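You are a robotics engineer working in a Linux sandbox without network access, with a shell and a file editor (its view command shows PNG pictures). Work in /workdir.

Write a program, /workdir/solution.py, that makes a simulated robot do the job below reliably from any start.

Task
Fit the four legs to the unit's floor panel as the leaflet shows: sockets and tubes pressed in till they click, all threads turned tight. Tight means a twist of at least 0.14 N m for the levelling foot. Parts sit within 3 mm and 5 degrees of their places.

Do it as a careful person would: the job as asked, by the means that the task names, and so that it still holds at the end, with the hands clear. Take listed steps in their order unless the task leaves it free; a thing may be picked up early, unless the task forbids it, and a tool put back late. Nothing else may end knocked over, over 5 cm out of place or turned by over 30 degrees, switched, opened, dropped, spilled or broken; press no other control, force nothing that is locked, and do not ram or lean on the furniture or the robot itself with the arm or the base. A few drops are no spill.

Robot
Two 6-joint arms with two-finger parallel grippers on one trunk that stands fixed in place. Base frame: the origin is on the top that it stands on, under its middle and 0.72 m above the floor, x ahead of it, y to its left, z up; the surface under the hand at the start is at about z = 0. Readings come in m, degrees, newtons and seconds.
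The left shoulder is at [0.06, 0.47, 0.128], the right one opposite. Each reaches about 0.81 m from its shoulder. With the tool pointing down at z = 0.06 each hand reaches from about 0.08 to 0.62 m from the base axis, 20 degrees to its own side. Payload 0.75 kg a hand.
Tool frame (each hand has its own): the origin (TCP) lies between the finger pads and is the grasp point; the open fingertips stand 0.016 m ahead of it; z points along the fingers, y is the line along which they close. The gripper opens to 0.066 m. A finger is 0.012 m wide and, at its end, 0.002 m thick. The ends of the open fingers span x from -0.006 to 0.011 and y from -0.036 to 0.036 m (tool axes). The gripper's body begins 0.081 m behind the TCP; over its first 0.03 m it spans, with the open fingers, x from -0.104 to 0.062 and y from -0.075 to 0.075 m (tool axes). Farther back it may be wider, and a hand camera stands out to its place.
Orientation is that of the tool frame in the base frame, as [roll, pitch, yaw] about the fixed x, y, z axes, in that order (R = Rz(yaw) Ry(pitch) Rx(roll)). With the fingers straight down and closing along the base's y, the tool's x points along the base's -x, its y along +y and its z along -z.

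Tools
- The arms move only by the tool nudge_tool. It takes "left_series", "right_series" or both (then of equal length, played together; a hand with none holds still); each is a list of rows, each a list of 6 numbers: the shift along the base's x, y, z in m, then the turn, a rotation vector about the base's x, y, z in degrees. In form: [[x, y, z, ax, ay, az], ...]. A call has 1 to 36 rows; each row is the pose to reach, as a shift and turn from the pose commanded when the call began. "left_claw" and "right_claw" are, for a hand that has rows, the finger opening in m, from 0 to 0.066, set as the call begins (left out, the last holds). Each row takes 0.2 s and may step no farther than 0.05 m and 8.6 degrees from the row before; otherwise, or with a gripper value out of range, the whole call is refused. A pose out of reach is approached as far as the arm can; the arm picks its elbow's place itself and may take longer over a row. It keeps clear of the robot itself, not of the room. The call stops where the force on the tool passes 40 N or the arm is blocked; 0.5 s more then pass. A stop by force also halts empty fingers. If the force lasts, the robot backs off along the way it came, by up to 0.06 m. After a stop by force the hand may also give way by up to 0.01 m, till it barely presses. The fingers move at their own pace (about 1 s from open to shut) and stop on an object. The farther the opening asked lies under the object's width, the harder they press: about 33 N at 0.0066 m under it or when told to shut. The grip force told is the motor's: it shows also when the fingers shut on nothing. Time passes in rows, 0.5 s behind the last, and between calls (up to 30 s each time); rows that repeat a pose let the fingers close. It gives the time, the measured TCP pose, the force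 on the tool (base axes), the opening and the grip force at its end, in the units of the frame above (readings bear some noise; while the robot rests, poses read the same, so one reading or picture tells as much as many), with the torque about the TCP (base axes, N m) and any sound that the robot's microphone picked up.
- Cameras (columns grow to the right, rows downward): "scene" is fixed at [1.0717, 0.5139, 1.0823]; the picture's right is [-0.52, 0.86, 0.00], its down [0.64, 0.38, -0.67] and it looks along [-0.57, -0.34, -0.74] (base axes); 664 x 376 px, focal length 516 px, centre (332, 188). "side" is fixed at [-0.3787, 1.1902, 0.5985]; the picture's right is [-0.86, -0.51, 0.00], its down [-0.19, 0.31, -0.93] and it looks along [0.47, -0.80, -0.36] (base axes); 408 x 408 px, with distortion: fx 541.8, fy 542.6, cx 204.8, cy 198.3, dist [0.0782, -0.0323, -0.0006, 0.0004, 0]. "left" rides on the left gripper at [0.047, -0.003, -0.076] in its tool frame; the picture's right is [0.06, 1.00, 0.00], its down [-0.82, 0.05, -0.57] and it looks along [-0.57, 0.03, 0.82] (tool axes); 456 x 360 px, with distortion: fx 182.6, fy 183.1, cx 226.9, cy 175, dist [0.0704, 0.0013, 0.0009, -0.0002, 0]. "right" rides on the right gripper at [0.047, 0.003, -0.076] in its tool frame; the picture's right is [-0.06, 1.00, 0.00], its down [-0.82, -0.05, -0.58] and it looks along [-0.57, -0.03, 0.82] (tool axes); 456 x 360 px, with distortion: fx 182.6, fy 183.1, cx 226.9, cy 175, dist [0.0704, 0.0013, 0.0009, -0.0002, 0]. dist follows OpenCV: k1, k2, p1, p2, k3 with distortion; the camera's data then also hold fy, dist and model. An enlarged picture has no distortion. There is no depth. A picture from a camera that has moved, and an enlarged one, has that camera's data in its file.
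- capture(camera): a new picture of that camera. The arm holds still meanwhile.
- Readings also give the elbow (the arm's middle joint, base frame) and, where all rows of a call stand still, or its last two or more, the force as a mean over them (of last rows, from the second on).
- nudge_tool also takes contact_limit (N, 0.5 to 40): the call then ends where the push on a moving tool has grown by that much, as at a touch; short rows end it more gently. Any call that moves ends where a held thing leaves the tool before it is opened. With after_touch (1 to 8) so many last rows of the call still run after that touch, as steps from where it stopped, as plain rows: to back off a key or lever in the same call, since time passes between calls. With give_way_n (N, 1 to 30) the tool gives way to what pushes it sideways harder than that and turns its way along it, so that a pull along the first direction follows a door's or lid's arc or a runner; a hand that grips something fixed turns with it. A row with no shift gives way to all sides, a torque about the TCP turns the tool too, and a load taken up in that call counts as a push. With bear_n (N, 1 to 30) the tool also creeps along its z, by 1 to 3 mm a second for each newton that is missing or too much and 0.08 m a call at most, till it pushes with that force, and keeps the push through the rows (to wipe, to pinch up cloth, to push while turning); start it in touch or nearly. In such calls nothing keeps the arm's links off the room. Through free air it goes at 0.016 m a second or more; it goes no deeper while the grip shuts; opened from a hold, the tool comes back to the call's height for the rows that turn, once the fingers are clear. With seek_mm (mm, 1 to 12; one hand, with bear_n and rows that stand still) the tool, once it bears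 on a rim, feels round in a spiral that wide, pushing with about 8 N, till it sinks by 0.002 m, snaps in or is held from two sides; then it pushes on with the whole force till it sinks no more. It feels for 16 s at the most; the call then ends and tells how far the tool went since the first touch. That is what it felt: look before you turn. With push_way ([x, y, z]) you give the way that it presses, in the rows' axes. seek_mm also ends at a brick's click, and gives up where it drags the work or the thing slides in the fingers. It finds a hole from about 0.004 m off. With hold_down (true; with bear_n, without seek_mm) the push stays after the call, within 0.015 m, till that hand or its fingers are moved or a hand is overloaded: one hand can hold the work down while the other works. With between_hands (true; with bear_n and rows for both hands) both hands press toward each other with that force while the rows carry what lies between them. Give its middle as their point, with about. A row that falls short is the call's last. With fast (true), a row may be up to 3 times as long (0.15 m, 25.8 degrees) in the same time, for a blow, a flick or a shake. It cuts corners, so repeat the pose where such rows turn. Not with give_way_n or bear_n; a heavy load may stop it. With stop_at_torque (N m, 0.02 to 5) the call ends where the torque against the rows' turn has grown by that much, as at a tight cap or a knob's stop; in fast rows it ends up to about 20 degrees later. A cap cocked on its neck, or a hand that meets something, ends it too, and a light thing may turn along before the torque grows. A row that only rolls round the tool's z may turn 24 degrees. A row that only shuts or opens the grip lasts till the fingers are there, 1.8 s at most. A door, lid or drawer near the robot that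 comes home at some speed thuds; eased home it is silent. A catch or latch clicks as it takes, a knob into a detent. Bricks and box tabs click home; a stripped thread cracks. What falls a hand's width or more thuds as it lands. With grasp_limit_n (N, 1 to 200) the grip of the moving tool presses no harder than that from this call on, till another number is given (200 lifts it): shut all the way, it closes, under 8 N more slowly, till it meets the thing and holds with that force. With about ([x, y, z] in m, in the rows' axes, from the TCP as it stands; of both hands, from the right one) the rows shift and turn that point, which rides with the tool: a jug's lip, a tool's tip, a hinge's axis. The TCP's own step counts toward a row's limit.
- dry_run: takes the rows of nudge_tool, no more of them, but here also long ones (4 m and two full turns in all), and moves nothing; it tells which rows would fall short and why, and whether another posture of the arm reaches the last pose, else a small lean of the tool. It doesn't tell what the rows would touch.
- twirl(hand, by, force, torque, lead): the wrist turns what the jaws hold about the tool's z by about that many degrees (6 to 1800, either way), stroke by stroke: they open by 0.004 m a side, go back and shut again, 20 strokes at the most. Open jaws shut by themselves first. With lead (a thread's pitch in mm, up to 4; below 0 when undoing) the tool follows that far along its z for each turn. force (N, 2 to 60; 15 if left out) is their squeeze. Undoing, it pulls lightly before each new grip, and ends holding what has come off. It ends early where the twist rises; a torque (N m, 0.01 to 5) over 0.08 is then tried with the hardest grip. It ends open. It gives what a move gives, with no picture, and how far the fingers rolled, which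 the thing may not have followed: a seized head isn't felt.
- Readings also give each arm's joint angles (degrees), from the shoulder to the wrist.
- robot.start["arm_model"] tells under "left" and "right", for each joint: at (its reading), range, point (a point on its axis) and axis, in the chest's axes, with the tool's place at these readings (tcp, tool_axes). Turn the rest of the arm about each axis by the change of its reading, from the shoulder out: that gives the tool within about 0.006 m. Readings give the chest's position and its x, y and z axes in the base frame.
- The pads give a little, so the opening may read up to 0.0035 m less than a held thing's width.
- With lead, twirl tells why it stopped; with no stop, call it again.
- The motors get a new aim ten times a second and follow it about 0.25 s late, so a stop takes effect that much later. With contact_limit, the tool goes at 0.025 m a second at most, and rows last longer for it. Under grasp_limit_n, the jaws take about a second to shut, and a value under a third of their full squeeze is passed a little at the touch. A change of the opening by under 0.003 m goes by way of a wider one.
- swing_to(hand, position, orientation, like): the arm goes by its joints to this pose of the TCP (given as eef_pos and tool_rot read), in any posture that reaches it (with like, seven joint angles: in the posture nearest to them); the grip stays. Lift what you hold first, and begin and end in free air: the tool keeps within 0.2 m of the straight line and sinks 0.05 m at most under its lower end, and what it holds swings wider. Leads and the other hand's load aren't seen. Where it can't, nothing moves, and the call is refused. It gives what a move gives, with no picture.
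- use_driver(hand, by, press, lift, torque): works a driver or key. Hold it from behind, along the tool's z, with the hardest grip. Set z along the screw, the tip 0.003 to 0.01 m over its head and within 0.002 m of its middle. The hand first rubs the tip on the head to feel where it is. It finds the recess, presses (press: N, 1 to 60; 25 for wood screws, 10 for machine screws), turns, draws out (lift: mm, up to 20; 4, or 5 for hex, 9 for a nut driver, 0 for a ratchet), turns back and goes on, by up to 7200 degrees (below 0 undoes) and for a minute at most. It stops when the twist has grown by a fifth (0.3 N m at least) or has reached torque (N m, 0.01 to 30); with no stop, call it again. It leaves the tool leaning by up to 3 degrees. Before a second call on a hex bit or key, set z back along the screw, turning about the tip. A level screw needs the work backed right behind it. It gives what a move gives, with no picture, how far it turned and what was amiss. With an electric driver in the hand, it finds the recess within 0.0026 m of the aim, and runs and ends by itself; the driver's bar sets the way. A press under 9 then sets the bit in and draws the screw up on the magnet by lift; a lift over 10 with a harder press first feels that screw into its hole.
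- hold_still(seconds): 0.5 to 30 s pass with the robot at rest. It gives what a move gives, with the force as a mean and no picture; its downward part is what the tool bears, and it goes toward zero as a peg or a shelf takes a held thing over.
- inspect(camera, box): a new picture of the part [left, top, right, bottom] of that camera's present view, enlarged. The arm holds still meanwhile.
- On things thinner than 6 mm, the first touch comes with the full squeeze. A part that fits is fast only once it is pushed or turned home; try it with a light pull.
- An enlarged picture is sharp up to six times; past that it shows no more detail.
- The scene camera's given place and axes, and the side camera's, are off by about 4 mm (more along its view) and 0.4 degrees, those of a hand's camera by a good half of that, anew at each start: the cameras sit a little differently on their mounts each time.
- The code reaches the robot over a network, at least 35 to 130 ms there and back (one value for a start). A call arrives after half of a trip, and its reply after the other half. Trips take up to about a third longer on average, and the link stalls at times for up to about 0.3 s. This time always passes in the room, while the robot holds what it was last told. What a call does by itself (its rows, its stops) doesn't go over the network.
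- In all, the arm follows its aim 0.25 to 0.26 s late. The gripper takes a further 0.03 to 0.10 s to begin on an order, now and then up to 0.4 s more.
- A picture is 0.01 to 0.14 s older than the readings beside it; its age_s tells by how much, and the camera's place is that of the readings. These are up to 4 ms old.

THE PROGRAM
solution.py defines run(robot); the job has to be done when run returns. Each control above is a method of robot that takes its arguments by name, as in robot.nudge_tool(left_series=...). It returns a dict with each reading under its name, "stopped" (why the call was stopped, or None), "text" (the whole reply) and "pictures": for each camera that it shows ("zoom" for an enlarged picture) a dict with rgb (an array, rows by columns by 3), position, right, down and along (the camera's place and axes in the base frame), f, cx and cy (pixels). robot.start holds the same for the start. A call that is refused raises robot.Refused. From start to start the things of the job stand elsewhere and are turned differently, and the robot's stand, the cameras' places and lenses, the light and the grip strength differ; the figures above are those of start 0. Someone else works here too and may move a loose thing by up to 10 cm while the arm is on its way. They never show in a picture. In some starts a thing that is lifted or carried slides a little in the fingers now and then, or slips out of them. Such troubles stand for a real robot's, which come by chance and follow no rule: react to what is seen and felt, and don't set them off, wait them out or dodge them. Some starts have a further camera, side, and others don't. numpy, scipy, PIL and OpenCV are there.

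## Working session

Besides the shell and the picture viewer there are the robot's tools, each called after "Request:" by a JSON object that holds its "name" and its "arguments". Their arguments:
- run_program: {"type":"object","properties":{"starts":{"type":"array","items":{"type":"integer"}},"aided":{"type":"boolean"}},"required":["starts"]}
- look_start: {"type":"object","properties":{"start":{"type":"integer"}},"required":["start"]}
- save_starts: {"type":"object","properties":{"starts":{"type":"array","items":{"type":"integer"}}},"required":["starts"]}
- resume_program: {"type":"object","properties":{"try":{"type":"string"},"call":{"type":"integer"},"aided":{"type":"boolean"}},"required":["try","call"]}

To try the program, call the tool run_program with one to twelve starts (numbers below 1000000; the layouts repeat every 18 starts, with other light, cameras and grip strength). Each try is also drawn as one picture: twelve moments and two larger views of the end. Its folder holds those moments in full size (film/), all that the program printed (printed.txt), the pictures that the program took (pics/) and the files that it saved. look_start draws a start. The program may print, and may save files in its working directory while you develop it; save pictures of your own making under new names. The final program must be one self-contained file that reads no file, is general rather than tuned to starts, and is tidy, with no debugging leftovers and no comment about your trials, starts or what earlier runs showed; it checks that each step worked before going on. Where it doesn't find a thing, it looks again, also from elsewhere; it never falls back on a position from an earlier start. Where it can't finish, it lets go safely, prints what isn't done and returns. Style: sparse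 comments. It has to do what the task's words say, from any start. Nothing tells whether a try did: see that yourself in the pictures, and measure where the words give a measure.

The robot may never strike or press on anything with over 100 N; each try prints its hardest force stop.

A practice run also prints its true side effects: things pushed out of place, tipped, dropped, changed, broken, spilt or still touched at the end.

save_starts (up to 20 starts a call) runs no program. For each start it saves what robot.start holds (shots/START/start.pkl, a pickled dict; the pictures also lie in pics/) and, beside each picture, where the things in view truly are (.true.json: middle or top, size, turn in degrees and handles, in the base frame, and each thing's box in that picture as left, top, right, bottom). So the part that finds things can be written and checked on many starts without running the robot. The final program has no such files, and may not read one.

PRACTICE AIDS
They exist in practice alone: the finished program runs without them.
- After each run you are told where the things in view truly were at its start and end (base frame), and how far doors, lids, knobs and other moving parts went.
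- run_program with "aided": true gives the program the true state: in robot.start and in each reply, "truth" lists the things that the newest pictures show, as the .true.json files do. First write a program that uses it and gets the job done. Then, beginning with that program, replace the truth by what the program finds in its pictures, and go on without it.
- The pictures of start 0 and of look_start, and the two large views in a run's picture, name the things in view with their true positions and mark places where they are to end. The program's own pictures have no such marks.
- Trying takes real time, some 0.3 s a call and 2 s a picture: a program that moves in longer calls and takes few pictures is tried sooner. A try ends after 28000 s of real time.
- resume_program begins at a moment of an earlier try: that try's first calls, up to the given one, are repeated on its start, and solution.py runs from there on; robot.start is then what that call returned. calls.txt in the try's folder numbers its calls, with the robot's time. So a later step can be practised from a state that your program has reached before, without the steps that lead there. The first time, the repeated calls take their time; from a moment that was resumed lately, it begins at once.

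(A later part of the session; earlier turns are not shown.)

```bash
cd /workdir; cat src/a_geom.py src/d_arm.py
```

```text
from collections import namedtuple
from contextlib import suppress
from itertools import permutations, product

import cv2
import numpy as np
from numpy.linalg import inv, norm

DEG = np.pi / 180
MM = 1e-3
UP = np.array([0.0, 0.0, 1.0])
DOWNWARD = np.diag([-1.0, 1.0, -1.0])


# Geometry

def turn(v):
    return cv2.Rodrigues(np.asarray(v, float))[0]


def rx(a):
    return turn([a, 0, 0])


def ry(a):
    return turn([0, a, 0])


def rz(a):
    return turn([0, 0, a])


def turns(tilts, yaws, spins=(0,)):
    return [rz(yaw * DEG) @ ry(tilt * DEG) @ rz(spin * DEG) for tilt, yaw, spin in product(tilts, yaws, spins)]


def turn_vector(R):
    v = np.array([R[2, 1] - R[1, 2], R[0, 2] - R[2, 0], R[1, 0] - R[0, 1]]) / 2
    return v if np.trace(R) > 2.9999 else cv2.Rodrigues(np.ascontiguousarray(R))[0].ravel()


def turn_onto(a, b):
    v = np.cross(a, b)
    return turn(v / max(norm(v), 1e-12) * np.arctan2(norm(v), a @ b))


def wrap(a, period=2 * np.pi):
    return (a + period / 2) % period - period / 2


def pose(p=(0, 0, 0), R=np.eye(3)):
    T = np.eye(4)
    T[:3, :3], T[:3, 3] = R, p
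    return T


def raised(T, dz):
    return pose(UP * dz) @ T


def apply(T, points):
    return points @ T[:3, :3].T + T[:3, 3]


def moved(T, x):
    return pose(T[:3, 3] + x[:3], turn(x[3:]) @ T[:3, :3])


def between(A, B):
    """The shift and turn that take pose A to pose B."""
    return np.r_[B[:3, 3] - A[:3, 3], turn_vector(B[:3, :3] @ A[:3, :3].T)]


def spread(xy, z, tilt, yaw):
    """Covariance of a pose, from deviations in mm and degrees."""
    return np.diag([xy * MM, xy * MM, z * MM, tilt * DEG, tilt * DEG, yaw * DEG]) ** 2


def spread_in(frame, shifts, turns, at):
    """Covariance of the pose at, which shifts (mm) and turns (degrees) along and round the frame's axes."""
    G = np.kron(np.eye(2), frame[:3, :3])
    G[:3, 3:] = np.cross(frame[:3, :3].T, at[:3, 3] - frame[:3, 3]).T
    G *= np.r_[np.multiply(shifts, MM), np.multiply(turns, DEG)]
    return G @ G.T


def tilt_of(T):
    return np.arccos(np.clip(T[2, 2], -1, 1))


def yaw_of(T):
    return np.arctan2(T[1, 0], T[0, 0])


def flat(points):
    """Places on the table are complex numbers."""
    return points[..., 0] + 1j * points[..., 1]


def solid(places, z=0.0):
    return np.stack([places.real, places.imag, z + 0 * places.real], -1)


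def flat_distance(A, B):
    return norm(A[:2, 3] - B[:2, 3])


# What is known of the arms' and cameras' errors and of the panel's place

ELBOW_OFFSET, UPPER_ARM, FOREARM, WRIST_TO_TCP = 0.05955, 0.3, 0.3, 0.2
WRIST_REACH, LEAST_BEND, MOST_BEND = 0.597, 15 * DEG, 118 * DEG
STIFFNESS = np.array([60, 240, 230, 25, 80, 10])
HANDS = ("left", "right")
OPEN, FULL_GRIP = 0.066, 200


class Belief:
    """A Kalman filter over named groups of unknowns."""

    def __init__(self):
        self.x, self.P, self.slots, self.prior = np.zeros(0), np.zeros((0, 0)), {}, {}

    def add(self, name, deviations):
        n, self.prior[name] = len(self.x), np.diag(np.square(deviations))
        self.slots[name] = slot = slice(n, n + len(deviations))
        self.x, self.P = np.pad(self.x, (0, len(deviations))), np.pad(self.P, (0, len(deviations)))
        self.P[slot, slot] = self.prior[name]

    def __getitem__(self, name):
        return self.x[self.slots[name]]

    def deviations(self, name):
        return np.sqrt(self.P.diagonal()[self.slots[name]])

    def fade(self, name, keep):
        slot = self.slots[name]
        self.x[slot] *= keep
        self.P[slot] *= keep
        self.P[:, slot] *= keep
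        self.P[slot, slot] += (1 - keep ** 2) * self.prior[name]

    def loosen(self, name, deviations):
        slot = self.slots[name]
        self.P[slot, slot] += np.diag(np.square(deviations))

    def slopes(self, function):
        """How the pose that function gives depends on the unknowns."""
        T, H = function(), np.zeros((6, len(self.x)))
        for i in range(len(self.x)):
            self.x[i] += 1e-4
            H[:, i] = between(T, function()) / 1e-4
            self.x[i] -= 1e-4
        return H

    def update(self, H, before, fit):
        gain = self.P @ H.T @ inv(before)
        self.x += gain @ fit.shift
        self.P -= gain @ (before - fit.cov) @ gain.T
        self.P = (self.P + self.P.T) / 2


# Arms

class Setback(Exception):
    """A step did not work."""


class Arm:
    """One arm. Poses are true ones; its joints' errors, sag and friction are allowed for here."""

    def __init__(self, robot, hand, belief):
        self.robot, self.hand, self.belief = robot, hand, belief
        start = robot.start
        self.shoulder = np.add(start["chest position"], start["arm_model"][hand]["point"][1])
        self.signs = np.where([1, 0, 0, 1, 0, 1], np.sign(start["arm_model"][hand]["axis"][0][2]), 1)
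        self.q = self.command = self.load = self.held = None
        self.push, self.clicks, self.failures = 0.0, 0, []
        self.read(start)
        self.mount = inv(self.forward(self.q)) @ camera_pose(start["pictures"][hand])
        belief.add((hand, "joints"), np.array([1, 1, 1, 2, 2, 3]) * DEG)
        belief.add((hand, "flex"), [0.02, 0.02, 0.02, 0.003, 0.003, 0.003])
        belief.add((hand, "base"), np.sqrt(spread(2.5, 2, 0.15, 0.1).diagonal()))
        belief.add((hand, "local"), np.sqrt(spread(0.6, 0.6, 0.12, 0.12).diagonal()))
        belief.add((hand, "camera"), np.sqrt(spread(2.5, 2.5, 0.3, 0.3).diagonal()))

    def forward(self, q):
        base = rz(q[0])
        elbow = base @ ry(q[1] + q[2])
        R = elbow @ rz(q[3]) @ ry(q[4]) @ rz(q[5])
        wrist = self.shoulder + base @ ry(q[1]) @ [ELBOW_OFFSET, 0, UPPER_ARM] + FOREARM * elbow[:, 2]
        return pose(wrist + WRIST_TO_TCP * R[:, 2], R)

    def jacobian(self, q):
        T = self.forward(q)
        return np.array([between(T, self.forward(q + 1e-4 * e)) for e in np.eye(6)]).T / 1e-4

    def wrist(self, T):
        return T[:3, 3] - WRIST_TO_TCP * T[:3, 2] - self.shoulder

    def inverse(self, T):
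        w = self.wrist(T)
        upper, slant = np.hypot(ELBOW_OFFSET, UPPER_ARM), np.arctan2(ELBOW_OFFSET, UPPER_ARM)
        bend = np.arccos(np.clip((w @ w - upper ** 2 - FOREARM ** 2) / (2 * upper * FOREARM), -1, 1))
        lift = np.arctan2(norm(w[:2]), w[2]) - np.arctan2(FOREARM * np.sin(bend), upper + FOREARM * np.cos(bend))
        swing = np.arctan2(w[1], w[0])
        R = (rz(swing) @ ry(lift + bend)).T @ T[:3, :3]
        return np.array([swing, lift - slant, bend + slant, np.arctan2(R[1, 2], R[0, 2]),
                         np.arccos(np.clip(R[2, 2], -1, 1)), np.arctan2(R[2, 1], -R[2, 0])])

    @staticmethod
    def levers(q):
        return ELBOW_OFFSET * np.cos(q[1]) + UPPER_ARM * np.sin(q[1]), FOREARM * np.sin(q[1] + q[2])

    def true_pose(self, q):
        joints, flex, base, local = (self.belief[self.hand, name] for name in ("joints", "flex", "base", "local"))
        upper, fore = self.levers(q)
        give = [flex[3] * q[0], flex[0] * upper + flex[1] * fore, flex[2] * fore, 0, flex[4] * (q[4] - 1.5), flex[5] * q[5]]
        return moved(moved(pose(), base) @ self.forward(q + joints + give), local)

    def joints_for(self, T):
        q = self.inverse(T)
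        for _ in range(4):
            q = self.inverse(moved(self.forward(q), between(self.true_pose(q), T)))
        return q

    @property
    def T(self):
        return self.true_pose(self.q)

    def camera(self):
        return self.T @ moved(self.mount, self.belief[self.hand, "camera"])

    def read(self, reply):
        roll, pitch, yaw = np.radians(reply[self.hand + "_tool_rot"])
        T = pose(reply[self.hand + "_eef_pos"], rz(yaw) @ ry(pitch) @ rx(roll))
        if self.q is not None:
            way = between(self.forward(self.q), T)
            self.belief.fade((self.hand, "local"), np.exp(-norm(way[:3]) / 0.2 - norm(way[3:])))
        q = np.radians(np.delete(reply[self.hand + "_joint angles"], 2)) * self.signs
        weights = np.array([6, 6, 6, 1, 1, 1])
        J = self.jacobian(q) * weights[:, None]
        self.q = q + inv(J.T @ J + np.eye(6)) @ J.T @ (between(self.forward(q), T) * weights)
        self.gap, self.reply = reply[self.hand + "_finger_gap"], reply
        self.clicks += any("snap" in line for line in reply["text"].splitlines() if line.startswith("heard"))

    def strain(self, T):
        """1 where the hand has to lean toward the shoulder for the arm and its wrist to reach T, -1 where away from it."""
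        twist, bend = self.inverse(T)[3:5]
        if bend * np.cos(twist) < LEAST_BEND or self.wrist(T)[:2] @ (T[:2, 3] - self.shoulder[:2]) < 0.1 * self.distance(T):
            return -1
        return int(bend > MOST_BEND or norm(self.wrist(T)) > WRIST_REACH + 1e-6)

    def within_reach(self, T, held=np.eye(4)):
        """The hand's pose that puts what it holds at T, leaning as far as it has to."""
        axis, way = np.cross(T[:3, 3] - self.shoulder, UP), self.strain(T @ inv(held))
        for _ in range(180):
            if way * self.strain(T @ inv(held)) <= 0:
                break
            T = moved(T, np.r_[0, 0, 0, way * 0.25 * DEG * axis / norm(axis)])
        return T @ inv(held)

    def distance(self, T):
        return abs(flat(T[:3, 3] - self.shoulder))

    def polar(self, T):
        out = T[:3, 3] - self.shoulder
        swing = np.arctan2(out[1], out[0])
        R = rz(-swing) @ T[:3, :3]
        lean = turn_onto(-UP, R[:, 2])
        return np.r_[swing, norm(out[:2]), T[2, 3], yaw_of(lean.T @ R @ DOWNWARD), turn_vector(lean)[:2]]

    def from_polar(self, swing, radius, z, roll=0.0, lean_x=0.0, lean_y=0.0):
        position = self.shoulder * [1, 1, 0] + rz(swing) @ [radius, 0, z]
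        return pose(position, rz(swing) @ turn([lean_x, lean_y, 0]) @ rz(roll) @ DOWNWARD)

    def path(self, targets, speed):
        """Poses 0.2 s apart through the targets, round the shoulder, easing in and out."""
        knots = np.array([self.polar(T) for T in [self.T, *targets]])
        d = np.diff(knots, axis=0)
        length = np.sqrt((d[:, 0] * np.maximum(knots[1:, 1], knots[:-1, 1])) ** 2 + d[:, 1] ** 2 + d[:, 2] ** 2)
        angle = np.abs(d[:, 0] + d[:, 3]) + norm(d[:, 4:], axis=1)
        at = np.r_[0, np.cumsum(np.maximum(length / (0.2 * speed), angle / (7 * DEG)) + 1e-6)]
        rows = int(np.ceil(at[-1] + 1.6))
        pace = np.minimum(1, np.minimum(0.5 + 0.5 * np.arange(rows), 0.25 + 0.4 * np.arange(rows)[::-1]))
        times = np.cumsum(pace) / pace.sum() * at[-1]
        return [self.within_reach(self.from_polar(*(np.interp(t, at, k) for k in knots.T))) for t in times]

    def order(self, q, lead=0.0, force=0.0):
        """The pose to command for the arm to be at q, its joints moving the way of lead, pushing down with force."""
        upper, fore = self.levers(q)
        sag = np.array([0, 0.39 + 3.2 * upper + 0.72 * fore, 0.11 + 1.53 * fore, 0, 0, 0])
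        friction = np.array([0.29, 0.46 + 1.18 * upper, 0.45, 0.19, 0.17, 0.29])
        return self.forward(q + (friction * lead - sag) * DEG - (force and force * self.jacobian(q)[2] / STIFFNESS))

    def anchor(self):
        """Command the pose where the arm is, so that the command is known. Where that is refused, it is an estimate."""
        T = self.order(self.q)
        angles = np.degrees([np.arctan2(T[2, 1], T[2, 2]), -np.arcsin(T[2, 0]), yaw_of(T)])
        with suppress(self.robot.Refused):
            self.read(self.robot.swing_to(hand=self.hand, position=T[:3, 3].tolist(), orientation=angles.tolist(),
                                          like=self.reply[self.hand + "_joint angles"]))
        self.command, self.push = T, 0.0

    def nudge(self, rows, claw=None, **options):
        """Play rows; says whether all of them were played."""
        if claw is not None:
            options[self.hand + "_claw"] = claw
        self.read(self.robot.nudge_tool(**self.series(rows), **options))
        if self.reply["stopped"] or "out of reach" in self.reply["text"]:
            self.command = None
            return False
        if self.command is not None:
            self.command = moved(self.command, rows[-1])
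        return True

    def series(self, rows):
        return {self.hand + "_series": (np.array(rows) / [1, 1, 1, DEG, DEG, DEG]).tolist()}

    def send(self, orders, claw=None):
        steps = [self.command]
        for T in orders:
            way = between(steps[-1], T)
            n = int(max(norm(way[:3]) / 0.048, norm(way[3:]) / (8.4 * DEG))) + 1
            steps += [moved(T, -way * i / n) for i in reversed(range(n))]
        del steps[0]
        while steps:
            rows = np.array([between(self.command, T) for T in steps[:36]])
            rows = rows[np.cumsum(norm(rows[:, 3:], axis=1) > 160 * DEG) == 0]
            if not self.nudge(rows, claw):
                raise Setback(f"the {self.hand} arm was stopped: {self.reply['stopped'] or 'out of reach'}")
            del steps[:len(rows)]

    def can_follow(self, targets, force=0.0):
        """Whether the arm reaches the targets, and has some room to spare where it pushes at the last."""
        poses = self.path(targets, 0.2)
        Q = [self.joints_for(T) for T in poses[::-(len(poses) // 34 + 1)][::-1]]
        pushing = self.order(Q[-1], np.sign(Q[-1] - self.joints_for(raised(poses[-1], MM))), force)
        rows = [np.zeros(6)]
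        for T in [*map(self.order, Q), pushing, pose(rz(Q[-1][0]) @ [-0.008, 0, -0.004]) @ pushing]:
            row = between(self.command, T)
            other_way = np.r_[row[:3], row[3:] * (1 - 2 * np.pi / max(norm(row[3:]), 1e-9))]
            rows.append(min(row, other_way, key=lambda way: norm(way - rows[-1])))
        return "fall short" not in self.robot.dry_run(**self.series(rows[1:]))["text"]

    def move(self, *targets, speed=0.2, claw=None):
        self.push = 0.0
        Q = np.array([self.q] + [self.joints_for(T) for T in self.path(targets, speed)])
        orders = [self.order(Q[i], np.clip((Q[i] - Q[max(0, i - 3)]) / (0.08 * DEG), -1, 1)) for i in range(1, len(Q))]
        self.send(orders + [orders[-1], orders[-1], self.order(Q[-1])], claw)

    def settle(self, target, tolerance=0.001):
        """Take out what the last move left of its error. A stretched arm does that best coming from above."""
        aim, run_up = target, 0.008 * (norm(self.wrist(target)) > 0.56)
        for _ in range(4):
            if flat_distance(self.T, target) > tolerance or abs(self.T - target)[2, 3] > 0.002:
                dbg('   settle', between(target, self.T)[:3] * 1e3)  #D
                self.move(raised(aim, run_up), aim, speed=0.04)
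                aim, tolerance = moved(aim, 0.3 * between(self.T, target)), 1.15 * tolerance

    def bear(self, target, force, rows=3):
        """Go straight to the target while the downward push on what is met there grows to the given force."""
        start, way = self.T, between(self.T, target)
        lead = np.clip((self.joints_for(raised(target, -MM)) - self.q) / (0.08 * DEG), -1, 1) * (force > 0)
        orders = [self.order(self.joints_for(moved(start, way * share)), lead, self.push + share * (force - self.push))
                  for share in np.r_[np.arange(1, rows + 1) / rows, 1, 1]]
        self.push = force
        self.send(orders)

    def roll(self, angle, step, pitch=0.0, **options):
        """Turn the last joint alone, following a thread; says whether it went all the way."""
        n = int(abs(angle) / step) + 1
        whole = np.kron([pitch * angle / (2 * np.pi), angle], self.command[:3, 2])
        return self.nudge([whole * (i + 1) / n for i in range(n)], **options)

    def grip(self, opening, force=FULL_GRIP):
        self.nudge([np.zeros(6)], opening, grasp_limit_n=force)

    def back_off(self, height):
        """Rise from wherever a stop has left the arm."""
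        T = self.forward(self.q)
        way = between(T, self.within_reach(raised(T, height)))
        self.nudge([way * share for share in np.linspace(0.2, 1, 5)])
        self.anchor()
```

```bash
cd /workdir; cat src/c_vision.py; cat dev/e11.py dev/logwrap.py dev/f.sh dev/rp.py dev/t4.py dev/t5.py
```

```text
# Pictures

def camera_pose(picture):
    U, _, V = np.linalg.svd(np.c_[picture["right"], picture["down"], picture["along"]])
    return pose(picture["position"], U @ V)


def sample(image, uv):
    points = np.nan_to_num(uv.reshape(-1, 2) - 0.5, nan=-9.0).astype("f4")
    values = cv2.remap(image, np.resize(points, (len(points) // 1024 + 1, 1024, 2)), None, cv2.INTER_LINEAR)
    return values.reshape(-1, *image.shape[2:])[:len(points)].reshape(*uv.shape[:-1], *image.shape[2:])


class View:
    """A picture and the pose it was taken from. In each of its layers one colour of part stands out."""

    def __init__(self, picture, T):
        self.T = T
        self.focal = np.array([picture["f"], picture.get("fy", picture["f"])])
        self.centre = np.array([picture["cx"], picture["cy"]])
        self.dist = picture.get("dist", np.zeros(5))
        self.rgb = rgb = picture["rgb"].astype("f4")
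        self.size = np.array(rgb.shape[1::-1])
        grey = rgb.mean(2)
        self.layers = np.dstack([grey, rgb[..., 2] - 1.25 * rgb[..., 0], -0.5 * (grey + rgb.max(2))])
        self.covered = np.zeros(grey.shape, "u1")

    def project(self, points):
        c = (points - self.T[:3, 3]) @ self.T[:3, :3]
        xy = c[..., :2] / np.where(c[..., 2:] > 0.004, c[..., 2:], np.nan)
        r2 = np.minimum((xy ** 2).sum(-1, keepdims=True), 4.0)
        k1, k2, p1, p2, k3 = self.dist
        p = np.array([p2, p1])
        return self.centre + self.focal * (xy * (1 + r2 * (k1 + r2 * (k2 + r2 * k3)) + 2 * (xy @ p)[..., None]) + r2 * p)

    def slopes(self, points, origin):
        """How the points' pixels change as their body shifts, and turns about origin: n x 2 x 6."""
        uv = self.project(points)
        G = np.stack([self.project(points + 1e-5 * e) - uv for e in np.eye(3)], -1) / 1e-5
        return np.concatenate([G, np.cross((points - origin)[:, None], G)], -1)

    def shows(self, uv, border=3):
        return ((uv > border) & (uv < self.size - border)).all(-1) & (sample(self.covered, uv) == 0)

    def mask(self, pieces, grow=0):
        image = np.zeros_like(self.covered)
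        for piece in pieces:
            uv = self.project(piece)
            if np.isfinite(uv).all():
                hull = cv2.convexHull(np.clip(16 * (uv - 0.5), -3e5, 3e5).astype("i4"))
                cv2.fillConvexPoly(image, hull, 255, shift=4)
        return cv2.dilate(image, np.ones((2 * grow + 1,) * 2, "u1"))


NO_EDGES = np.zeros((0, 6))


def outline(view, pieces, layer):
    """Edges along a silhouette: rows of a point, the way in the picture in which the layer falls, and the layer."""
    pixels = [view.project(piece) for piece in pieces]
    everything = np.vstack(pixels)
    if not np.isfinite(everything).all():
        return NO_EDGES
    step = max(1.5, min(np.ptp(everything, axis=0).max(), 500) / 60)
    rows = []
    for piece, uv in zip(pieces, pixels):
        ring = cv2.convexHull(uv.astype("f4"), returnPoints=False).ravel()
        ring = np.r_[ring, ring[0]]
        sides = np.diff(uv[ring], axis=0)
        lengths = norm(sides, axis=1) + 1e-9
        ends = np.cumsum(lengths)
        along = np.arange(step / 2, ends[-1], step)
        i = np.searchsorted(ends, along)
        back = ((ends[i] - along) / lengths[i])[:, None]
        points = piece[ring[i]] * back + piece[ring[i + 1]] * (1 - back)
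        rows.append(np.c_[points, sides[i, ::-1] * [1, -1] / lengths[i, None], np.full(len(i), layer)])
    rows = np.vstack(rows)
    return rows[sample(view.mask(pieces), view.project(rows[:, :3]) + 2 * rows[:, 3:5]) < 64]


def flat_edges(view, T, points, falling):
    """Edges in a level face of the body at T that is brighter than what lies in the falling direction."""
    points = apply(T, points)
    side = view.project(points + 1e-4 * np.cross(UP, falling) @ T[:3, :3].T) - view.project(points)
    side *= np.sign((view.T[:3, 3] - points) @ T[:3, 2])[:, None]
    rows = np.c_[points, side[:, ::-1] * [-1, 1] / norm(side, axis=1)[:, None], np.full(len(points), WHITE)]
    return rows[np.isfinite(rows).all(1)]


def hole_edges(view, T, middle, radius, count):
    circle = lathe((1 / MM, 0), sides=count)
    return flat_edges(view, T, middle + radius * circle, -circle)


def part_edges(view, kind, T, showing=slice(None)):
    edges = outline(view, pieces_at(kind, T)[showing], COLOUR[kind])
    count = len(edges) // (2 if kind == "foot" else 3)
    for radius, z in MM * np.array(CIRCLES[kind]):
        eye = apply(inv(T), view.T[:3, 3]) - UP * z
        if count and eye[2] * (1 if z else -1) > 0.5 * norm(eye):
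            edges = np.vstack([edges, hole_edges(view, T, UP * z, radius, count)])
    return edges


def panel_edges(view, T, open_corners):
    """The holes, and those borders of the top that have no white face under them."""
    eye = apply(inv(T), view.T[:3, 3])
    edges = [hole_edges(view, T, np.r_[CORNERS[corner] + hole, PANEL_TOP], HOLE_RADIUS, 12)
             for corner in open_corners for hole in HOLES]
    for axis in (0, 1):
        along = np.arange(0.004 - PANEL_HALF[1 - axis], PANEL_HALF[1 - axis] - 0.003, 0.004)[:, None]
        for way in np.eye(3)[axis] * [[1], [-1]]:
            if axis == 0 or eye @ way < PANEL_HALF[axis]:
                edges.append(flat_edges(view, T, way * PANEL_HALF[axis] + along * np.eye(3)[1 - axis] + UP * PANEL_TOP, way))
    return np.vstack(edges)


def unit_edges(view, T, fitted):
    """The panel with the parts that are fitted at each corner."""
    edges = panel_edges(view, T, [corner for corner in range(4) if not fitted[corner]])
    for level, kind in enumerate(KINDS):
        for corner in np.flatnonzero(np.array(fitted) > level):
            pieces = pieces_at(kind, seat(T, corner, kind))[SHOWING[kind]]
            edges = edges[sample(view.mask(pieces, 2), view.project(edges[:, :3])) == 0]
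            edges = np.vstack([edges, outline(view, pieces, COLOUR[kind])])
    return edges


def visible(view, edges):
    return edges[view.shows(view.project(edges[:, :3]))]


def directions(view, layer, blur):
    """Which way a layer falls at each pixel, as vectors that are near unit length at clear edges."""
    smooth = cv2.GaussianBlur(view.layers[..., layer], (0, 0), blur)
    fall = np.dstack([cv2.Sobel(smooth, -1, 1, 0), cv2.Sobel(smooth, -1, 0, 1)]) * (-2.5 * blur / 8)
    faint = 4 + 0.12 * cv2.GaussianBlur(view.layers[..., WHITE], (0, 0), blur)
    return (fall / np.hypot(norm(fall, axis=2), faint)[..., None] * (view.covered == 0)[..., None]).astype("f4")


def search(view, edges, T, cov, draws=1200):
    """Coarse alignment: the shift and turn, drawn from cov, that best lays the edges on the picture's."""
    rng = np.random.default_rng(0)
    uv = view.project(edges[:, :3])
    edges = edges[((uv > -30) & (uv < view.size + 30)).all(1)]
    edges = edges[rng.permutation(len(edges))[:250]]
    if len(edges) < 10:
        return np.zeros(6)
    root = np.linalg.cholesky(cov)
    uv, A = view.project(edges[:, :3]), view.slopes(edges[:, :3], T[:3, 3]) @ root
    stiffness, modes = np.linalg.eigh(np.einsum("nij,nik->jk", A, A) / len(A))
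    reach = np.sqrt(stiffness[-1])
    if reach < 1.0:
        return np.zeros(6)
    X = np.vstack([np.zeros(6), 1.3 * rng.normal(size=(draws, 6))])
    for blur in np.clip(reach / 5, 1.2, 6) * np.array([1, 1, 0.8, 0.6, 0.45, 0.35]):
        shifted = uv + np.einsum("nij,kj->kni", A, X)
        score = -0.004 * len(edges) * (X ** 2).sum(1)
        for layer in np.unique(edges[:, 5]).astype(int):
            own = edges[:, 5] == layer
            match = (sample(directions(view, layer, max(blur, 1.0)), shifted[:, own]) * edges[own, 3:5]).sum(-1)
            score += (np.maximum(match, 0) ** 3).sum(1)
        best = X[np.argsort(-score)[:12]]
        steps = rng.normal(size=(300, 6)) * np.minimum(0.5, blur / np.sqrt(np.abs(stiffness) + 1e-9)) @ modes.T
        X = np.vstack([best, np.repeat(best, 25, 0) + steps * rng.uniform(0.3, 1.2, (300, 1))])
    return root @ best[0]


def edge_offsets(view, edges, span):
    """How far out from each edge point the picture's edge lies, and a weight for how clear it is."""
    s = np.arange(-span - 1, span + 1.1, 0.5)
    line = view.project(edges[:, :3])[:, None] + s[:, None] * edges[:, None, 3:5]
    across = edges[:, None, [4, 3]] * [1, -1]
    values = sum(sample(view.layers, line + k * across) for k in (-0.8, 0, 0.8)) / 3
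    n = np.arange(len(edges))
    profile = values[n, :, edges[:, 5].astype(int)]
    fall = (profile[:, :-4] + profile[:, 1:-3] - profile[:, 3:-1] - profile[:, 4:]) / 2
    fall *= view.shows(line[:, 2:-2], 2.5)
    s = s[2:-2]
    peak = (fall * np.exp(-0.5 * (s / span) ** 2)).argmax(1)
    k = np.clip(peak, 1, len(s) - 2)
    a, b, c = fall[n, k - 1], fall[n, k], fall[n, k + 1]
    offset = s[k] + 0.5 * np.clip(0.5 * (a - c) / np.minimum(a - 2 * b + c, -1e-6), -1, 1)
    clear = b / (3 + 0.05 * values[n, k + 2, WHITE])
    return offset, np.clip((clear - 1) / 2, 0, 1) * (peak == k)


class Fit:
    """The pose near T (covariance cov) at which edges_at(pose) lie on the picture's edges."""

    def __init__(self, view, edges_at, T, cov):
        self.shift, self.cov, self.found, self.support = search(view, edges_at(T), T, cov), cov, 0, 0.0
        prior = inv(cov)
        scale = max(1.0, view.focal[0] / norm(view.T[:3, 3] - T[:3, 3]) / 2500)
        for span in (5, 3, 2, 2):
            self.T = moved(T, self.shift)
            edges = visible(view, edges_at(self.T))
            self.shown = len(edges)
            if self.shown < 10:
                self.found, self.support = 0, 0.0
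                return
            offset, clear = edge_offsets(view, edges, round(span * scale))
            A = np.einsum("ni,nij->nj", edges[:, 3:5], view.slopes(edges[:, :3], self.T[:3, 3]))
            trust = min(1.0, 60 / (clear.sum() + 1)) / (0.35 * scale) ** 2
            step = np.zeros(6)
            for width in np.geomspace(span * 0.6, 0.5, 6) * scale:
                weight = trust * clear / (1 + ((offset - A @ step) / width) ** 2) ** 1.5
                self.cov = inv(A.T @ (A * weight[:, None]) + prior)
                step = self.cov @ (A.T @ (weight * offset) - prior @ self.shift)
            self.shift = between(T, moved(self.T, step))
        self.T = moved(T, self.shift)
        self.edges, self.matched = edges, (clear > 0.1) & (np.abs(offset - A @ step) < scale)
        self.found, self.support = int(self.matched.sum()), float(self.matched.mean())


def fit_part(view, starts, cov_at, needed):
    """Of parts to start from, the one that fits the picture best, and by how much its support passes what is needed."""
    def trial(kind, start):
        fit = Fit(view, lambda T: part_edges(view, kind, T), start, cov_at(start))
        return Part(kind, fit.T), fit.support * (fit.found > 40) - needed(Part(kind, fit.T))

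    trials = sorted((trial(*start) for start in starts), key=lambda result: -result[1])[:4]
    return max(trials + [trial(*part) for part, margin in trials if margin < 0.2], key=lambda result: result[1])


def grid(step, x=(-0.02, 0.7), y=(-0.72, 0.72)):
    return np.arange(*x, step)[:, None] + 1j * np.arange(*y, step)


class Plan(View):
    """A view redrawn as if the camera looked straight down, to scan the table in."""

    def __init__(self, view, cell, blur):
        ground = grid(cell, (-0.2, 0.9), (-0.9, 0.9))
        uv = view.project(solid(ground))
        self.cell, self.first, self.eye, self.height = cell, ground[0, 0], flat(view.T[:3, 3]), view.T[2, 3]
        centre = (self.eye - self.first) / cell
        picture = {"rgb": sample(view.rgb, uv), "f": self.height / cell, "cx": centre.imag + 0.5, "cy": centre.real + 0.5}
        super().__init__(picture, pose(view.T[:3, 3], [[0, 1, 0], [1, 0, 0], [0, 0, -1]]))
        self.covered = cv2.dilate(np.pad(~view.shows(uv)[1:-1, 1:-1], 1, constant_values=True).astype("u1"), None)
        self.falls = np.array([flat(directions(self, layer, blur)[..., ::-1]) for layer in range(3)])

    def cells(self, places, z):
        at = (self.eye - self.first + (places - self.eye) * (self.height / (self.height - z))) / self.cell + 0.5 + 0.5j
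        return np.clip(at.real, 0, self.size[1] - 1).astype(int), np.clip(at.imag, 0, self.size[0] - 1).astype(int)

    def scan(self, edges, places, yaws, floors=0.0):
        """Of edges that are turned and set at each place: what share matches, and what share is in view."""
        spin = np.exp(1j * yaws)[..., None]
        i, j = self.cells(places[:, None] + spin * flat(edges), edges[:, 2] + floors)
        match = (self.falls[edges[:, 5].astype(int), i, j] * np.conj(spin * flat(edges[:, [4, 3]]))).real
        return np.square(np.maximum(match, 0) ** 2).mean(1), (self.covered[i, j] == 0).mean(1)


def panel_guesses(view, count):
    plan = Plan(view, 0.005, 1.6)
    along = np.linspace(-0.95, 0.95, 12)
    edges = np.array([[*(PANEL_HALF * (way + s * np.abs(way[::-1]))), PANEL_TOP, *way[::-1], WHITE]
                      for way in np.vstack([np.eye(2), -np.eye(2)]) for s in along])
    places, yaws = grid(0.012, (0.08, 0.6), (-0.5, 0.5)).ravel(), np.arange(0, 180, 4) * DEG
    scans = [plan.scan(edges, places, yaw) for yaw in yaws]
    score = np.array([match - 0.3 * shown for match, shown in scans])
    for _ in range(count):
        k, n = np.unravel_index(score.argmax(), score.shape)
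        yield score[k, n], np.array([places[n].real, places[n].imag, yaws[k]])
        score[np.ix_(np.abs(wrap(yaws - yaws[k], np.pi)) < 0.3, np.abs(places - places[n]) < 0.05)] = -1


CELL = 0.004
TABLE = grid(CELL)


def evidence_in(view, floors, postures):
    """For each kind of part and place on the table, how well the view shows such a part resting there."""
    plan = Plan(view, 0.002, 1.1)
    out = TABLE - plan.eye
    rings = (np.abs(out) / 0.02).astype(int)
    busy = cv2.blur(np.abs(plan.falls).max(0) ** 4, (45, 45))[plan.cells(TABLE, 0.03)] > 0.005
    evidence = np.zeros((len(KINDS), *TABLE.shape), "f4")
    for ring in np.unique(rings[busy & (rings < plan.height // 0.017)]):
        own, middle = busy & (rings == ring), solid(plan.eye + 0.02 * (ring + 0.5))
        scores = {kind: [] for kind in KINDS}
        for kind, tilt, yaws, *_ in postures:
            for R in turns([tilt], yaws):
                edges = outline(plan, pieces_at(kind, resting(kind, R, middle)), COLOUR[kind])[::2]
                edges[:, :3] -= middle
                match, shown = plan.scan(edges, TABLE[own], np.angle(out[own]), floors[own, None])
                scores[kind].append((match - 0.3 * shown) * shown)
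        evidence[:, own] = [np.max(scores[kind], 0) for kind in KINDS]
    return np.array([0.7 * cv2.dilate(layer, None) + 0.3 * layer for layer in evidence])


def opened(mask, size):
    return cv2.morphologyEx(mask.astype("u1"), cv2.MORPH_OPEN, np.ones((size, size)))


def leaflet_in(views):
    """The pose at which the leaflet's borders best lie on the views' edges."""
    corners = np.c_[(SQUARE + [1, 0]) * LEAFLET_HALF, np.zeros(4)] @ ry(-LEAFLET_SLOPE).T
    borders = np.linspace(corners, np.roll(corners, -1, 0), 12, axis=1)[:, 1:-1]
    rng = np.random.default_rng(0)
    X = rng.uniform([0.35, -0.3, -0.35], [0.7, 0.3, 0.35], (4000, 3))
    for blur in (8, 6, 4, 2.5, 1.5):
        points = solid(flat(X)[:, None, None] + np.exp(1j * X[:, 2, None, None]) * flat(borders), borders[..., 2])
        score = 0
        for view in views:
            uv = view.project(points)
            fall = flat(sample(directions(view, WHITE, blur), uv)) * np.exp(-1j * np.angle(np.gradient(flat(uv), axis=2)))
            score += np.nansum(np.maximum(fall.imag, 0) ** 3, (1, 2))
        best = X[np.argsort(-score)[:20]]
        X = np.repeat(best, 25, 0) + rng.normal(size=(500, 3)) * blur * [0.002, 0.002, 0.008]
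    return pose([*best[0, :2], 0], rz(best[0, 2]))



def main(robot):
    W=Job(robot); S=dict(kind='socket',before=None,n=0,t=0)
    Job.kind=property(lambda s:S['kind'])
    _assign=Job.assign
    def assign(s):
        parts=[p for p in s.loose if p.kind==s.kind]; keep=s.loose
        if S['before'] is None: part=parts[S['rng'].integers(len(parts))]
        else:
            part=max(parts,key=lambda p:min([flat_distance(p.T,o.T) for o in S['before']]))
            if min([flat_distance(part.T,o.T) for o in S['before']])<.02:
                s.loose=[]; raise Setback('test: dropped part not listed')
        s.loose=[part]
        try: return _assign(s)
        finally: s.loose=keep
    Job.assign=assign
    def put_on(s,arm):
        rng=S['rng']
        if S['before'] is not None:
            print('RIGHTED',s.kind,robot.n-S['t']); S['before']=None; s.fitter=None; s.patience=PATIENCE
            for a in s.arms.values(): a.failures=[]
            S['kind']=rng.choice(['socket','socket','tube','foot']).item()
            if _tm.time()-robot.t0>1900: s.patience=0
            if S['kind']!=arm.load or not s.patience: s.set_down(arm); raise Setback('next')
        a,b=arm.polar(arm.T),arm.polar(s.seat()); p=a+rng.uniform(0.2,1)*(b-a)
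        lean=rng.choice([10,20,35,50])*rng.choice([-1,1])
        T=s.above(arm.from_polar(p[0],np.clip(p[1],.2,.48),0,rng.uniform(-1,1))@pose(R=ry(-lean*DEG)))
        s.travel(arm,T); arm.grip(OPEN); arm.grip(0)
        dbg('DROP',s.kind,lean,T[:3,3]); S['before']=[p for p in s.loose if p.kind==s.kind]; S['t']=robot.n
        raise Setback('test drop')
    Job.put_on=put_on
    adv=Job.advance
    def advance(s):
        adv(s)
        S.setdefault('rng',np.random.default_rng(int(abs(s.panel[0,3])*1e7)))
    Job.advance=advance
    rec=Job.recover
    def recover(s):
        if _tm.time()-robot.t0>2900: s.patience=0; dbg('TIME')
        rec(s)
    Job.recover=recover
    global print
    def print(*a): dbg('!!',*a)
    W.work()

import pickle as _pk, time as _tm
class Logged:
    def __init__(s, robot):
        s._r=robot; s.start=robot.start; s.Refused=robot.Refused; s.log=[]; s.n=0
        s.log.append(('start',{},s._strip(robot.start)))
    def _strip(s,r):
        d={k:v for k,v in r.items() if k!='pictures'}
        d['pictures']={c:{a:b for a,b in p.items() if a!='rgb'} for c,p in r.get('pictures',{}).items()}
        return d
    def __getattr__(s,name):
        f=getattr(s._r,name)
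        def g(**kw):
            t=_tm.time()
            s.n+=1
            try:
                r=f(**kw)
            except s.Refused as e:
                s.log.append((name,kw,{'refused':str(e),'pictures':{}}))
                raise
            d=s._strip(r); d['wall']=_tm.time()-t
            d['n']=s.n
            s.log.append((name,kw,d))
            return r
        return g
    def save(s):
        _pk.dump(s.log,open('log.pkl','wb'))


np.set_printoptions(precision=2,suppress=True,linewidth=200)
U=np.array([1e3]*3+[180/np.pi]*3)
def extra(r): return [l for l in r['text'].split('\n') if not l.startswith(('time','left_','right_','chest','stops so')) and 'joints allow' not in l]
_R=[None]; _print=print
def dbg(*a):
    with open('dbg.txt','a') as f: _print(_R[0].n,*a,file=f)
def print(*a):
    _print(_R[0].n,*a); dbg('!!',*a)
def _enc(W,v):
    if isinstance(v,Arm): return ('@arm',v.hand)
    if isinstance(v,Part): return ('@part',*v)
    if isinstance(v,Posture): return ('@posture',POSTURES.index(v))
    if isinstance(v,list): return [_enc(W,x) for x in v]
    return v
def _dec(W,v):
    if isinstance(v,tuple) and len(v) and isinstance(v[0],str) and v[0]=='@arm': return W.arms[v[1]]
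    if isinstance(v,tuple) and len(v) and isinstance(v[0],str) and v[0]=='@part': return Part(*v[1:])
    if isinstance(v,tuple) and len(v) and isinstance(v[0],str) and v[0]=='@posture': return POSTURES[v[1]]
    if isinstance(v,list): return [_dec(W,x) for x in v]
    return v
def mark(W,*a):
    _pk.dump(dict(W={k:_enc(W,v) for k,v in W.__dict__.items() if k not in('arms','belief','robot','lenses')},belief=W.belief.__dict__,arms={h:{k:v for k,v in a.__dict__.items() if k not in('belief','robot')} for h,a in W.arms.items()}),open('ck_%d.pkl'%W.robot.n,'wb'))
    _pk.dump(W.lenses,open('lenses.pkl','wb'))
    dbg('CK',*a,'t=%.0f wall=%.0f'%(max(x.reply['time'] for x in W.arms.values()),_tm.time()-W.robot.t0))
def restore(robot,d,n):
    path='/workdir/runs/%s/'%d; d=_pk.load(open(path+'ck_%d.pkl'%n,'rb')); W=Job.__new__(Job); W.belief=Belief(); W.belief.__dict__.update(d['belief']); W.arms={}
    for h,v in d['arms'].items():
        a=W.arms[h]=Arm.__new__(Arm); a.__dict__.update(v); a.belief=W.belief; a.robot=robot
    W.__dict__.update({k:_dec(W,v) for k,v in d['W'].items()}); W.lenses=_pk.load(open(path+'lenses.pkl','rb'))
    W.robot=robot; robot.n=n
    return W
_sp=World.sight_panel
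def _sight(s,view):
    f=_sp(s,view)
    if f.shown>25 and (not f.good or f.surprise>3.2): dbg('   panel?',view.name,f.good,f.found,'%.2f %.1f'%(f.support,f.surprise),f.shift*U)
    return f
World.sight_panel=_sight
main=run
def run(robot):
    robot=_R[0]=Logged(robot); robot.t0=_tm.time()
    try: main(robot)
    except Exception:
        import traceback; t=traceback.format_exc(); dbg('!! CRASH',t); _print('CRASH',t.strip().splitlines()[-1][:200])
    finally: robot.save(); dbg('END wall=%.0f'%(_tm.time()-robot.t0))
#!/bin/bash
# f.sh run lo hi [more patterns to drop]
r=$1; a=$2; b=$3; shift 3
grep -v -e settle -e stroke -e ' press ' -e ' near ' "$@" /workdir/runs/$r/dbg.txt | awk -v a=$a -v b=$b '$1>a && $1<b' | sed 's/   */ /g; s/; the commanded pose.*//; s/ wall=.*//' | cut -c1-${W:-150}
from lib import *
src=open('logwrap.py').read()
exec(src[src.index('def _enc'):src.index('def mark')]); _pk=pickle
exec(src[src.index('def restore'):src.index('_sp=World')])
def load2(d):
    d='/workdir/runs/'+d
    L=pickle.load(open(d+'/log.pkl','rb'))
    fs=sorted([f for f in glob.glob(d+'/pics/*.png') if not os.path.basename(f).startswith('000_')],key=lambda f:int(os.path.basename(f).split('_')[0]))
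    meta=[json.load(open(f[:-4]+'.json')) for f in fs]
    i=0
    for name,kw,r in L[1:]:
        for c in r['pictures']:
            p=r['pictures'][c]=Lazy(r['pictures'][c])
            for j in range(i,len(fs)):
                if np.allclose(meta[j]['position'],p['position'],atol=2e-4) and abs(meta[j]['f']-p['f'])<.5: p['file']=fs[j]; i=j+1; break
    return L
def replay(d,ck,lo,hi,L=None):
    "views of calls lo..hi with the belief of checkpoint ck"
    L=L or load2(d); W=restore(Fake(None),d,ck); V=[]
    for a in W.arms.values(): a.load=None
    for name,kw,r in L[1:]:
        if 'refused' in r or not lo-8<=r['n']<=hi: continue
        if name in('nudge_tool','swing_to'):
            for h in HANDS:
                if h+'_series' in kw or kw.get('hand')==h: W.arms[h].read(r)
        if name in('capture','inspect') and r['n']>=lo:
            v=W.view_of(kw['camera'],list(r['pictures'].values())[0]); v.n=r['n']; V.append(v)
            if name=='capture': v.good=W.sight_panel(v).good
    return W,V,L
from rp import *
import time
for run,ck,ns in [('12601',236,[241,246,252,258]),('12601',619,[625,646]),('12697',None,[155,311]),('12717',None,[261,292,556]),('12639',None,[389]),('12738',409,[415,434]),('12678',None,[580]),('12757',None,[598])][int(sys.argv[1])::2]:
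    d='022_start'+run; L=load2(d)
    cks=sorted(int(f.split('_')[-1][:-4]) for f in glob.glob('/workdir/runs/%s/ck_*'%d))
    ins=[r['n'] for n,k,r in L if n=='inspect']
    for n in ns:
        n=min(ins,key=lambda k:abs(k-n)); c=max(k for k in cks if k<n)
        W,V,_=replay(d,c,n,n,L); view=V[0]; arm=W.arms[view.name]
        W.look=lambda *a: view
        part=min([p for p in W.loose],key=lambda p:flat_distance(p.T,arm.T))
        if flat_distance(part.T,arm.T)>.03: part=Part(W.kind,pose(W.ground(flat(arm.T[:3,3]))))
        t=time.time(); print(run,n,part.kind,end=' '); s=W.examine(arm,part); print('      %.0f s'%(time.time()-t))
from rp import *
import time
out={}
for run,ck in (('022_start12757',688),('021_start10877',61),('021_start10819',61)):
    W,V,L=replay(run,ck,ck-54,ck)
    V=[v for v in V if v.T[2,3]>0.33]; t=time.time(); W.loose=[]; W.decoys=[]
    if ck==61: W.clutter=None
    W.take_stock(V); print(run,len(V),'%.0f s'%(time.time()-t),[(p.kind[0],*p.T[:2,3].round(3).tolist()) for p in W.loose])
    print([l for l in open('/workdir/runs/%s/dbg.txt'%run) if l.startswith('%d survey'%ck)][0])
```

```bash
cd /workdir/dev; W=170 ./f.sh 024_start14420 0 100000 | tail -60
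```

```text
266 option cost 10.00 of 10.00 0 polar [ 22.32 0.45 0.03 -0.1 -0. -28.08]
268 held fit [-28.8 -0.33 17.9 ] [-2.47 -0.33 2.51 -0.08 0.23 -0.08] 0.30 0.0411
272 lower 1 [-1.3 -0.48 -1.81 -0.04 0.17 0.05] [-1.5, -0.2, 3.3] 0.0411 []
274 CK socket [0.48 0.64] left 2 left t=482
276 option cost 0.00 of 0.00 32 polar [-56.64 0.33 0.04 -11.08 0. 0. ]
280 table fit socket [0.42 2.55 4.55] tilt 100 0.16
281 option cost 7.20 of 7.20 0.0 polar [ 22.32 0.44 0.03 -0.23 0.12 -28.47]
284 gripped 0.0409 [-0.23 0.67 0.42] 31.1
286 option cost 10.00 of 10.00 0 polar [ 22.62 0.43 0.03 0.05 0. -27.9 ]
288 held fit [-28.66 -0.43 16.9 ] [-1.38 -0.43 2.02 0.15 0.49 -0.21] 0.30 0.0409
292 lower 1 [-0.91 -0.52 -1.41 0.05 0.18 0.06] [-0.4, 0.6, 5.1] 0.0409 []
294 CK socket [0.47 0.64] left 2 left t=512
296 option cost 0.00 of 0.00 32 polar [-56.64 0.33 0.04 -10.77 0. 0. ]
300 table fit socket [ 0.44 -1.25 4.65] tilt 101 0.17
301 option cost 7.21 of 7.21 0.0 polar [ 22.66 0.43 0.03 -0.78 0.05 -28.6 ]
305 gripped 0.0409 [ 0.43 -1.66 0.15] 30.8
307 option cost 10.00 of 10.00 0 polar [ 14.79 0.44 0.03 -0.08 -0. -27.82]
309 held fit [-29.27 -0.23 17.65] [-1.62 -0.23 2.92 -0.25 0.47 -0.29] 0.30 0.0409
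312 lower 1 [-1.03 -0.22 -1. 0.16 0.42 -0.19] [1.9, 0.8, 3.1] 0.0409 []
314 CK socket [0.49 0.58] left 2 left t=543
316 option cost 0.01 of 0.01 32 polar [-56.64 0.33 0.04 -3.61 0. 0. ]
320 table fit socket [-0.6 -0.91 4.57] tilt 100 0.13
321 option cost 7.20 of 7.20 0.0 polar [ 14.83 0.43 0.03 -0.57 0.06 -28.48]
324 gripped 0.0407 [ 0.41 0.37 -0.09] 31.4
326 option cost 10.00 of 10.00 0 polar [ 22.22 0.44 0.03 0.16 0. -27.92]
328 held fit [-28.99 -0.74 16.76] [-1.87 -0.74 2.53 -0.36 0.37 0.78] 0.30 0.0407
331 lower 1 [-0.32 -1.59 -1.06 -0.25 0.36 -0.05] [2.3, 0.1, 2.7] 0.0407 []
333 CK socket [0.48 0.64] left 2 left t=573
335 option cost 0.00 of 0.00 32 polar [-56.64 0.33 0.04 -11.16 0. 0. ]
339 table fit socket [1.32 1.74 4.36] tilt 101 0.16
340 option cost 7.20 of 7.20 0.0 polar [ 22.1 0.43 0.03 -0.75 -0.03 -28.54]
343 gripped 0.0409 [0.25 0.61 0.7 ] 31.3
345 option cost 10.00 of 10.00 0 polar [ 15.02 0.44 0.03 -0.17 -0. -27.87]
347 held fit [-27.97 -0.29 17.72] [-1.18 -0.29 2.81 -0.37 0.73 0.02] 0.30 0.0409
350 lower 1 [-0.7 -0.4 -1.66 -0.01 0.46 -0.25] [1.7, -0.2, 2.7] 0.0409 []
352 CK socket [0.5 0.59] left 2 left t=602
354 option cost 0.01 of 0.01 32 polar [-56.64 0.33 0.04 -3.38 0. 0. ]
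358 table fit socket [-0.4 -0.51 4.5 ] tilt 100 0.12
359 option cost 7.21 of 7.21 0.0 polar [ 15.1 0.44 0.03 -0.39 0.23 -28.49]
362 gripped 0.0416 [ 0.11 -0.47 1.48] 31.2
364 option cost 10.00 of 10.00 0 polar [ 22.3 0.45 0.03 0.17 0. -27.87]
366 held fit [-27.95 -0.72 18.23] [-1.13 -0.72 2.41 -0.15 0.44 0.39] 0.30 0.0416
369 lower 1 [-0.9 0.05 -1.23 -0.16 0.23 0.1 ] [1.3, 2.4, 4.5] 0.0416 []
371 CK socket [0.48 0.64] left 2 left t=632
373 option cost 0.00 of 0.00 32 polar [-56.64 0.33 0.04 -11.08 0. 0. ]
377 table fit socket [0.36 0.62 4.57] tilt 100 0.17
378 option cost 7.20 of 7.20 0.0 polar [ 22.09 0.44 0.03 -0. 0.26 -28.49]
381 gripped 0.0411 [-0.46 0.24 1.05] 31.7
383 option cost 10.00 of 10.00 0 polar [ 14.88 0.45 0.03 0.06 0. -27.7 ]
385 held fit [-28.88 -0.37 18.68] [-1.52 -0.37 3.16 -0.34 1.01 0.12] 0.30 0.0411
388 lower 1 [-2.08 -0.87 -0.73 0.08 0.45 -0.22] [-0.6, 0.3, 2.4] 0.0411 []
390 CK socket [0.5 0.59] left 2 left t=661
392 option cost 0.01 of 0.01 32 polar [-56.64 0.33 0.04 -3.5 0. 0. ]
396 table fit socket [-2.83 -1.4 4.76] tilt 100 0.12
397 option cost 7.20 of 7.20 0.0 polar [ 14.93 0.44 0.03 -0.2 0.28 -28.49]
400 gripped 0.0416 [-0.73 1.71 1.32] 30.7
402 option cost 10.00 of 10.00 0 polar [ 22.31 0.45 0.03 0.06 0. -27.7 ]
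404 held fit [-27.96 -0.75 18.4 ] [-0.78 -0.75 2.69 -0.27 0.52 0.71] 0.30 0.0416
409 lower 1 [-1.95 -0.49 -1. 0.03 0.27 -0.11] [0.9, 0.7, 3.9] 0.0416 []
417 END
```

```bash
cd /workdir/dev; W=170 ./f.sh 024_start14592 0 100000 | tail -40
```

```text
316 option cost 0.01 of 0.01 32 polar [-56.48 0.38 0.04 6.53 0. 0. ]
320 table fit socket [-1.27 -0.37 6.23] tilt 101 0.20
321 option cost 7.27 of 7.27 0.0 polar [ 23.55 0.42 0.03 -31.02 -14.91 -24.58]
324 gripped 0.0418 [ 0.04 -0.2 -0.14] 32.9
326 option cost 10.06 of 10.06 0 polar [ 30.57 0.38 0.03 15.42 7.44 -26.93]
328 held fit [-26.42 -0.36 15.13] [ 1.09 -0.36 0.73 -0.32 1.03 -0.05] 0.29 0.0418
331 lower 1 [ 0.57 0.7 0.69 0.25 -0.3 0.02] [-1.8, -1.6, 9.9] 0.0418 []
333 CK socket [0.4 0.67] left 2 left t=602
335 option cost 0.01 of 0.01 32 polar [-56.48 0.38 0.04 -0.2 0. 0. ]
339 table fit socket [0.65 0.92 5.81] tilt 101 0.22
340 option cost 7.27 of 7.27 0.0 polar [ 30.64 0.38 0.03 15.17 7.82 -27.96]
343 gripped 0.0418 [-0.13 -0.63 0.14] 32.6
345 option cost 10.02 of 10.02 0 polar [ 27. 0.42 0.03 -15.68 -7.39 -26.78]
347 held fit [-28.3 -0.19 16.25] [-0.35 -0.19 1.4 -0.61 0.83 -0.13] 0.30 0.0418
351 lower 1 [-0.24 -1.01 0.6 0.28 -0.02 -0.1 ] [-1.3, -0.1, 5.7] 0.0418 []
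353 CK socket [0.45 0.66] left 2 left t=635
355 option cost 0.01 of 0.01 32 polar [-56.48 0.38 0.04 -4.64 0. 0. ]
359 table fit socket [-0.64 -0.96 6.33] tilt 101 0.17
360 option cost 7.25 of 7.25 0.0 polar [ 26.89 0.42 0.03 -15.67 -7.03 -28.07]
363 gripped 0.0418 [ 0.83 -0.55 0.83] 33.0
365 option cost 10.04 of 10.04 0 polar [ 27.58 0.41 0.03 -31.23 -14.29 -24. ]
367 held fit [-26.38 -0.29 16.31] [ 0.1 -0.29 1.38 0.74 0.76 -0.26] 0.30 0.0418
372 lower 1 [-0.53 -0.99 0.67 0.09 -0.18 -0.36] [2.3, 0.5, 4.9] 0.0418 []
374 CK socket [0.44 0.66] left 2 left t=669
376 option cost 0.01 of 0.01 32 polar [-56.48 0.38 0.04 10.6 0. 0. ]
380 table fit socket [-1.67 -0.28 6.4 ] tilt 101 0.19
381 option cost 7.25 of 7.25 0.0 polar [ 27.69 0.41 0.03 -31.16 -14.87 -24.59]
385 gripped 0.0415 [-1.54 -0.82 -0.65] 33.3
387 option cost 10.03 of 10.03 0 polar [ 24.71 0.45 0.03 -30.7 -14.24 -23.88]
389 held fit [-30.15 0.02 16.48] [-0.99 0.02 1.86 -0.58 0.96 -0.6 ] 0.30 0.0415
393 lower 1 [-0.74 -0.26 1.07 0.04 -0.27 0.13] [0.9, -0.4, 6.0] 0.0415 []
395 CK socket [0.48 0.66] left 2 left t=704
397 option cost 0.00 of 0.00 32 polar [-56.48 0.38 0.04 -7.32 0. 0. ]
401 table fit socket [1.64 0.67 6.61] tilt 101 0.21
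402 option cost 7.23 of 7.23 0.0 polar [ 24.81 0.45 0.03 -30.88 -14.43 -24.9 ]
405 gripped 0.0418 [1.09 0.11 1.32] 33.3
407 option cost 10.03 of 10.03 0 polar [ 25.19 0.44 0.03 -30.93 -14.33 -24.15]
409 held fit [-26.66 -0.07 16.68] [-0.78 -0.07 1.42 -0.11 0.43 -0.5 ] 0.30 0.0418
414 lower 1 [-1.71 -0.87 0.62 0.13 0.14 -0.17] [-1.2, 0.2, 5.7] 0.0418 []
422 END
```

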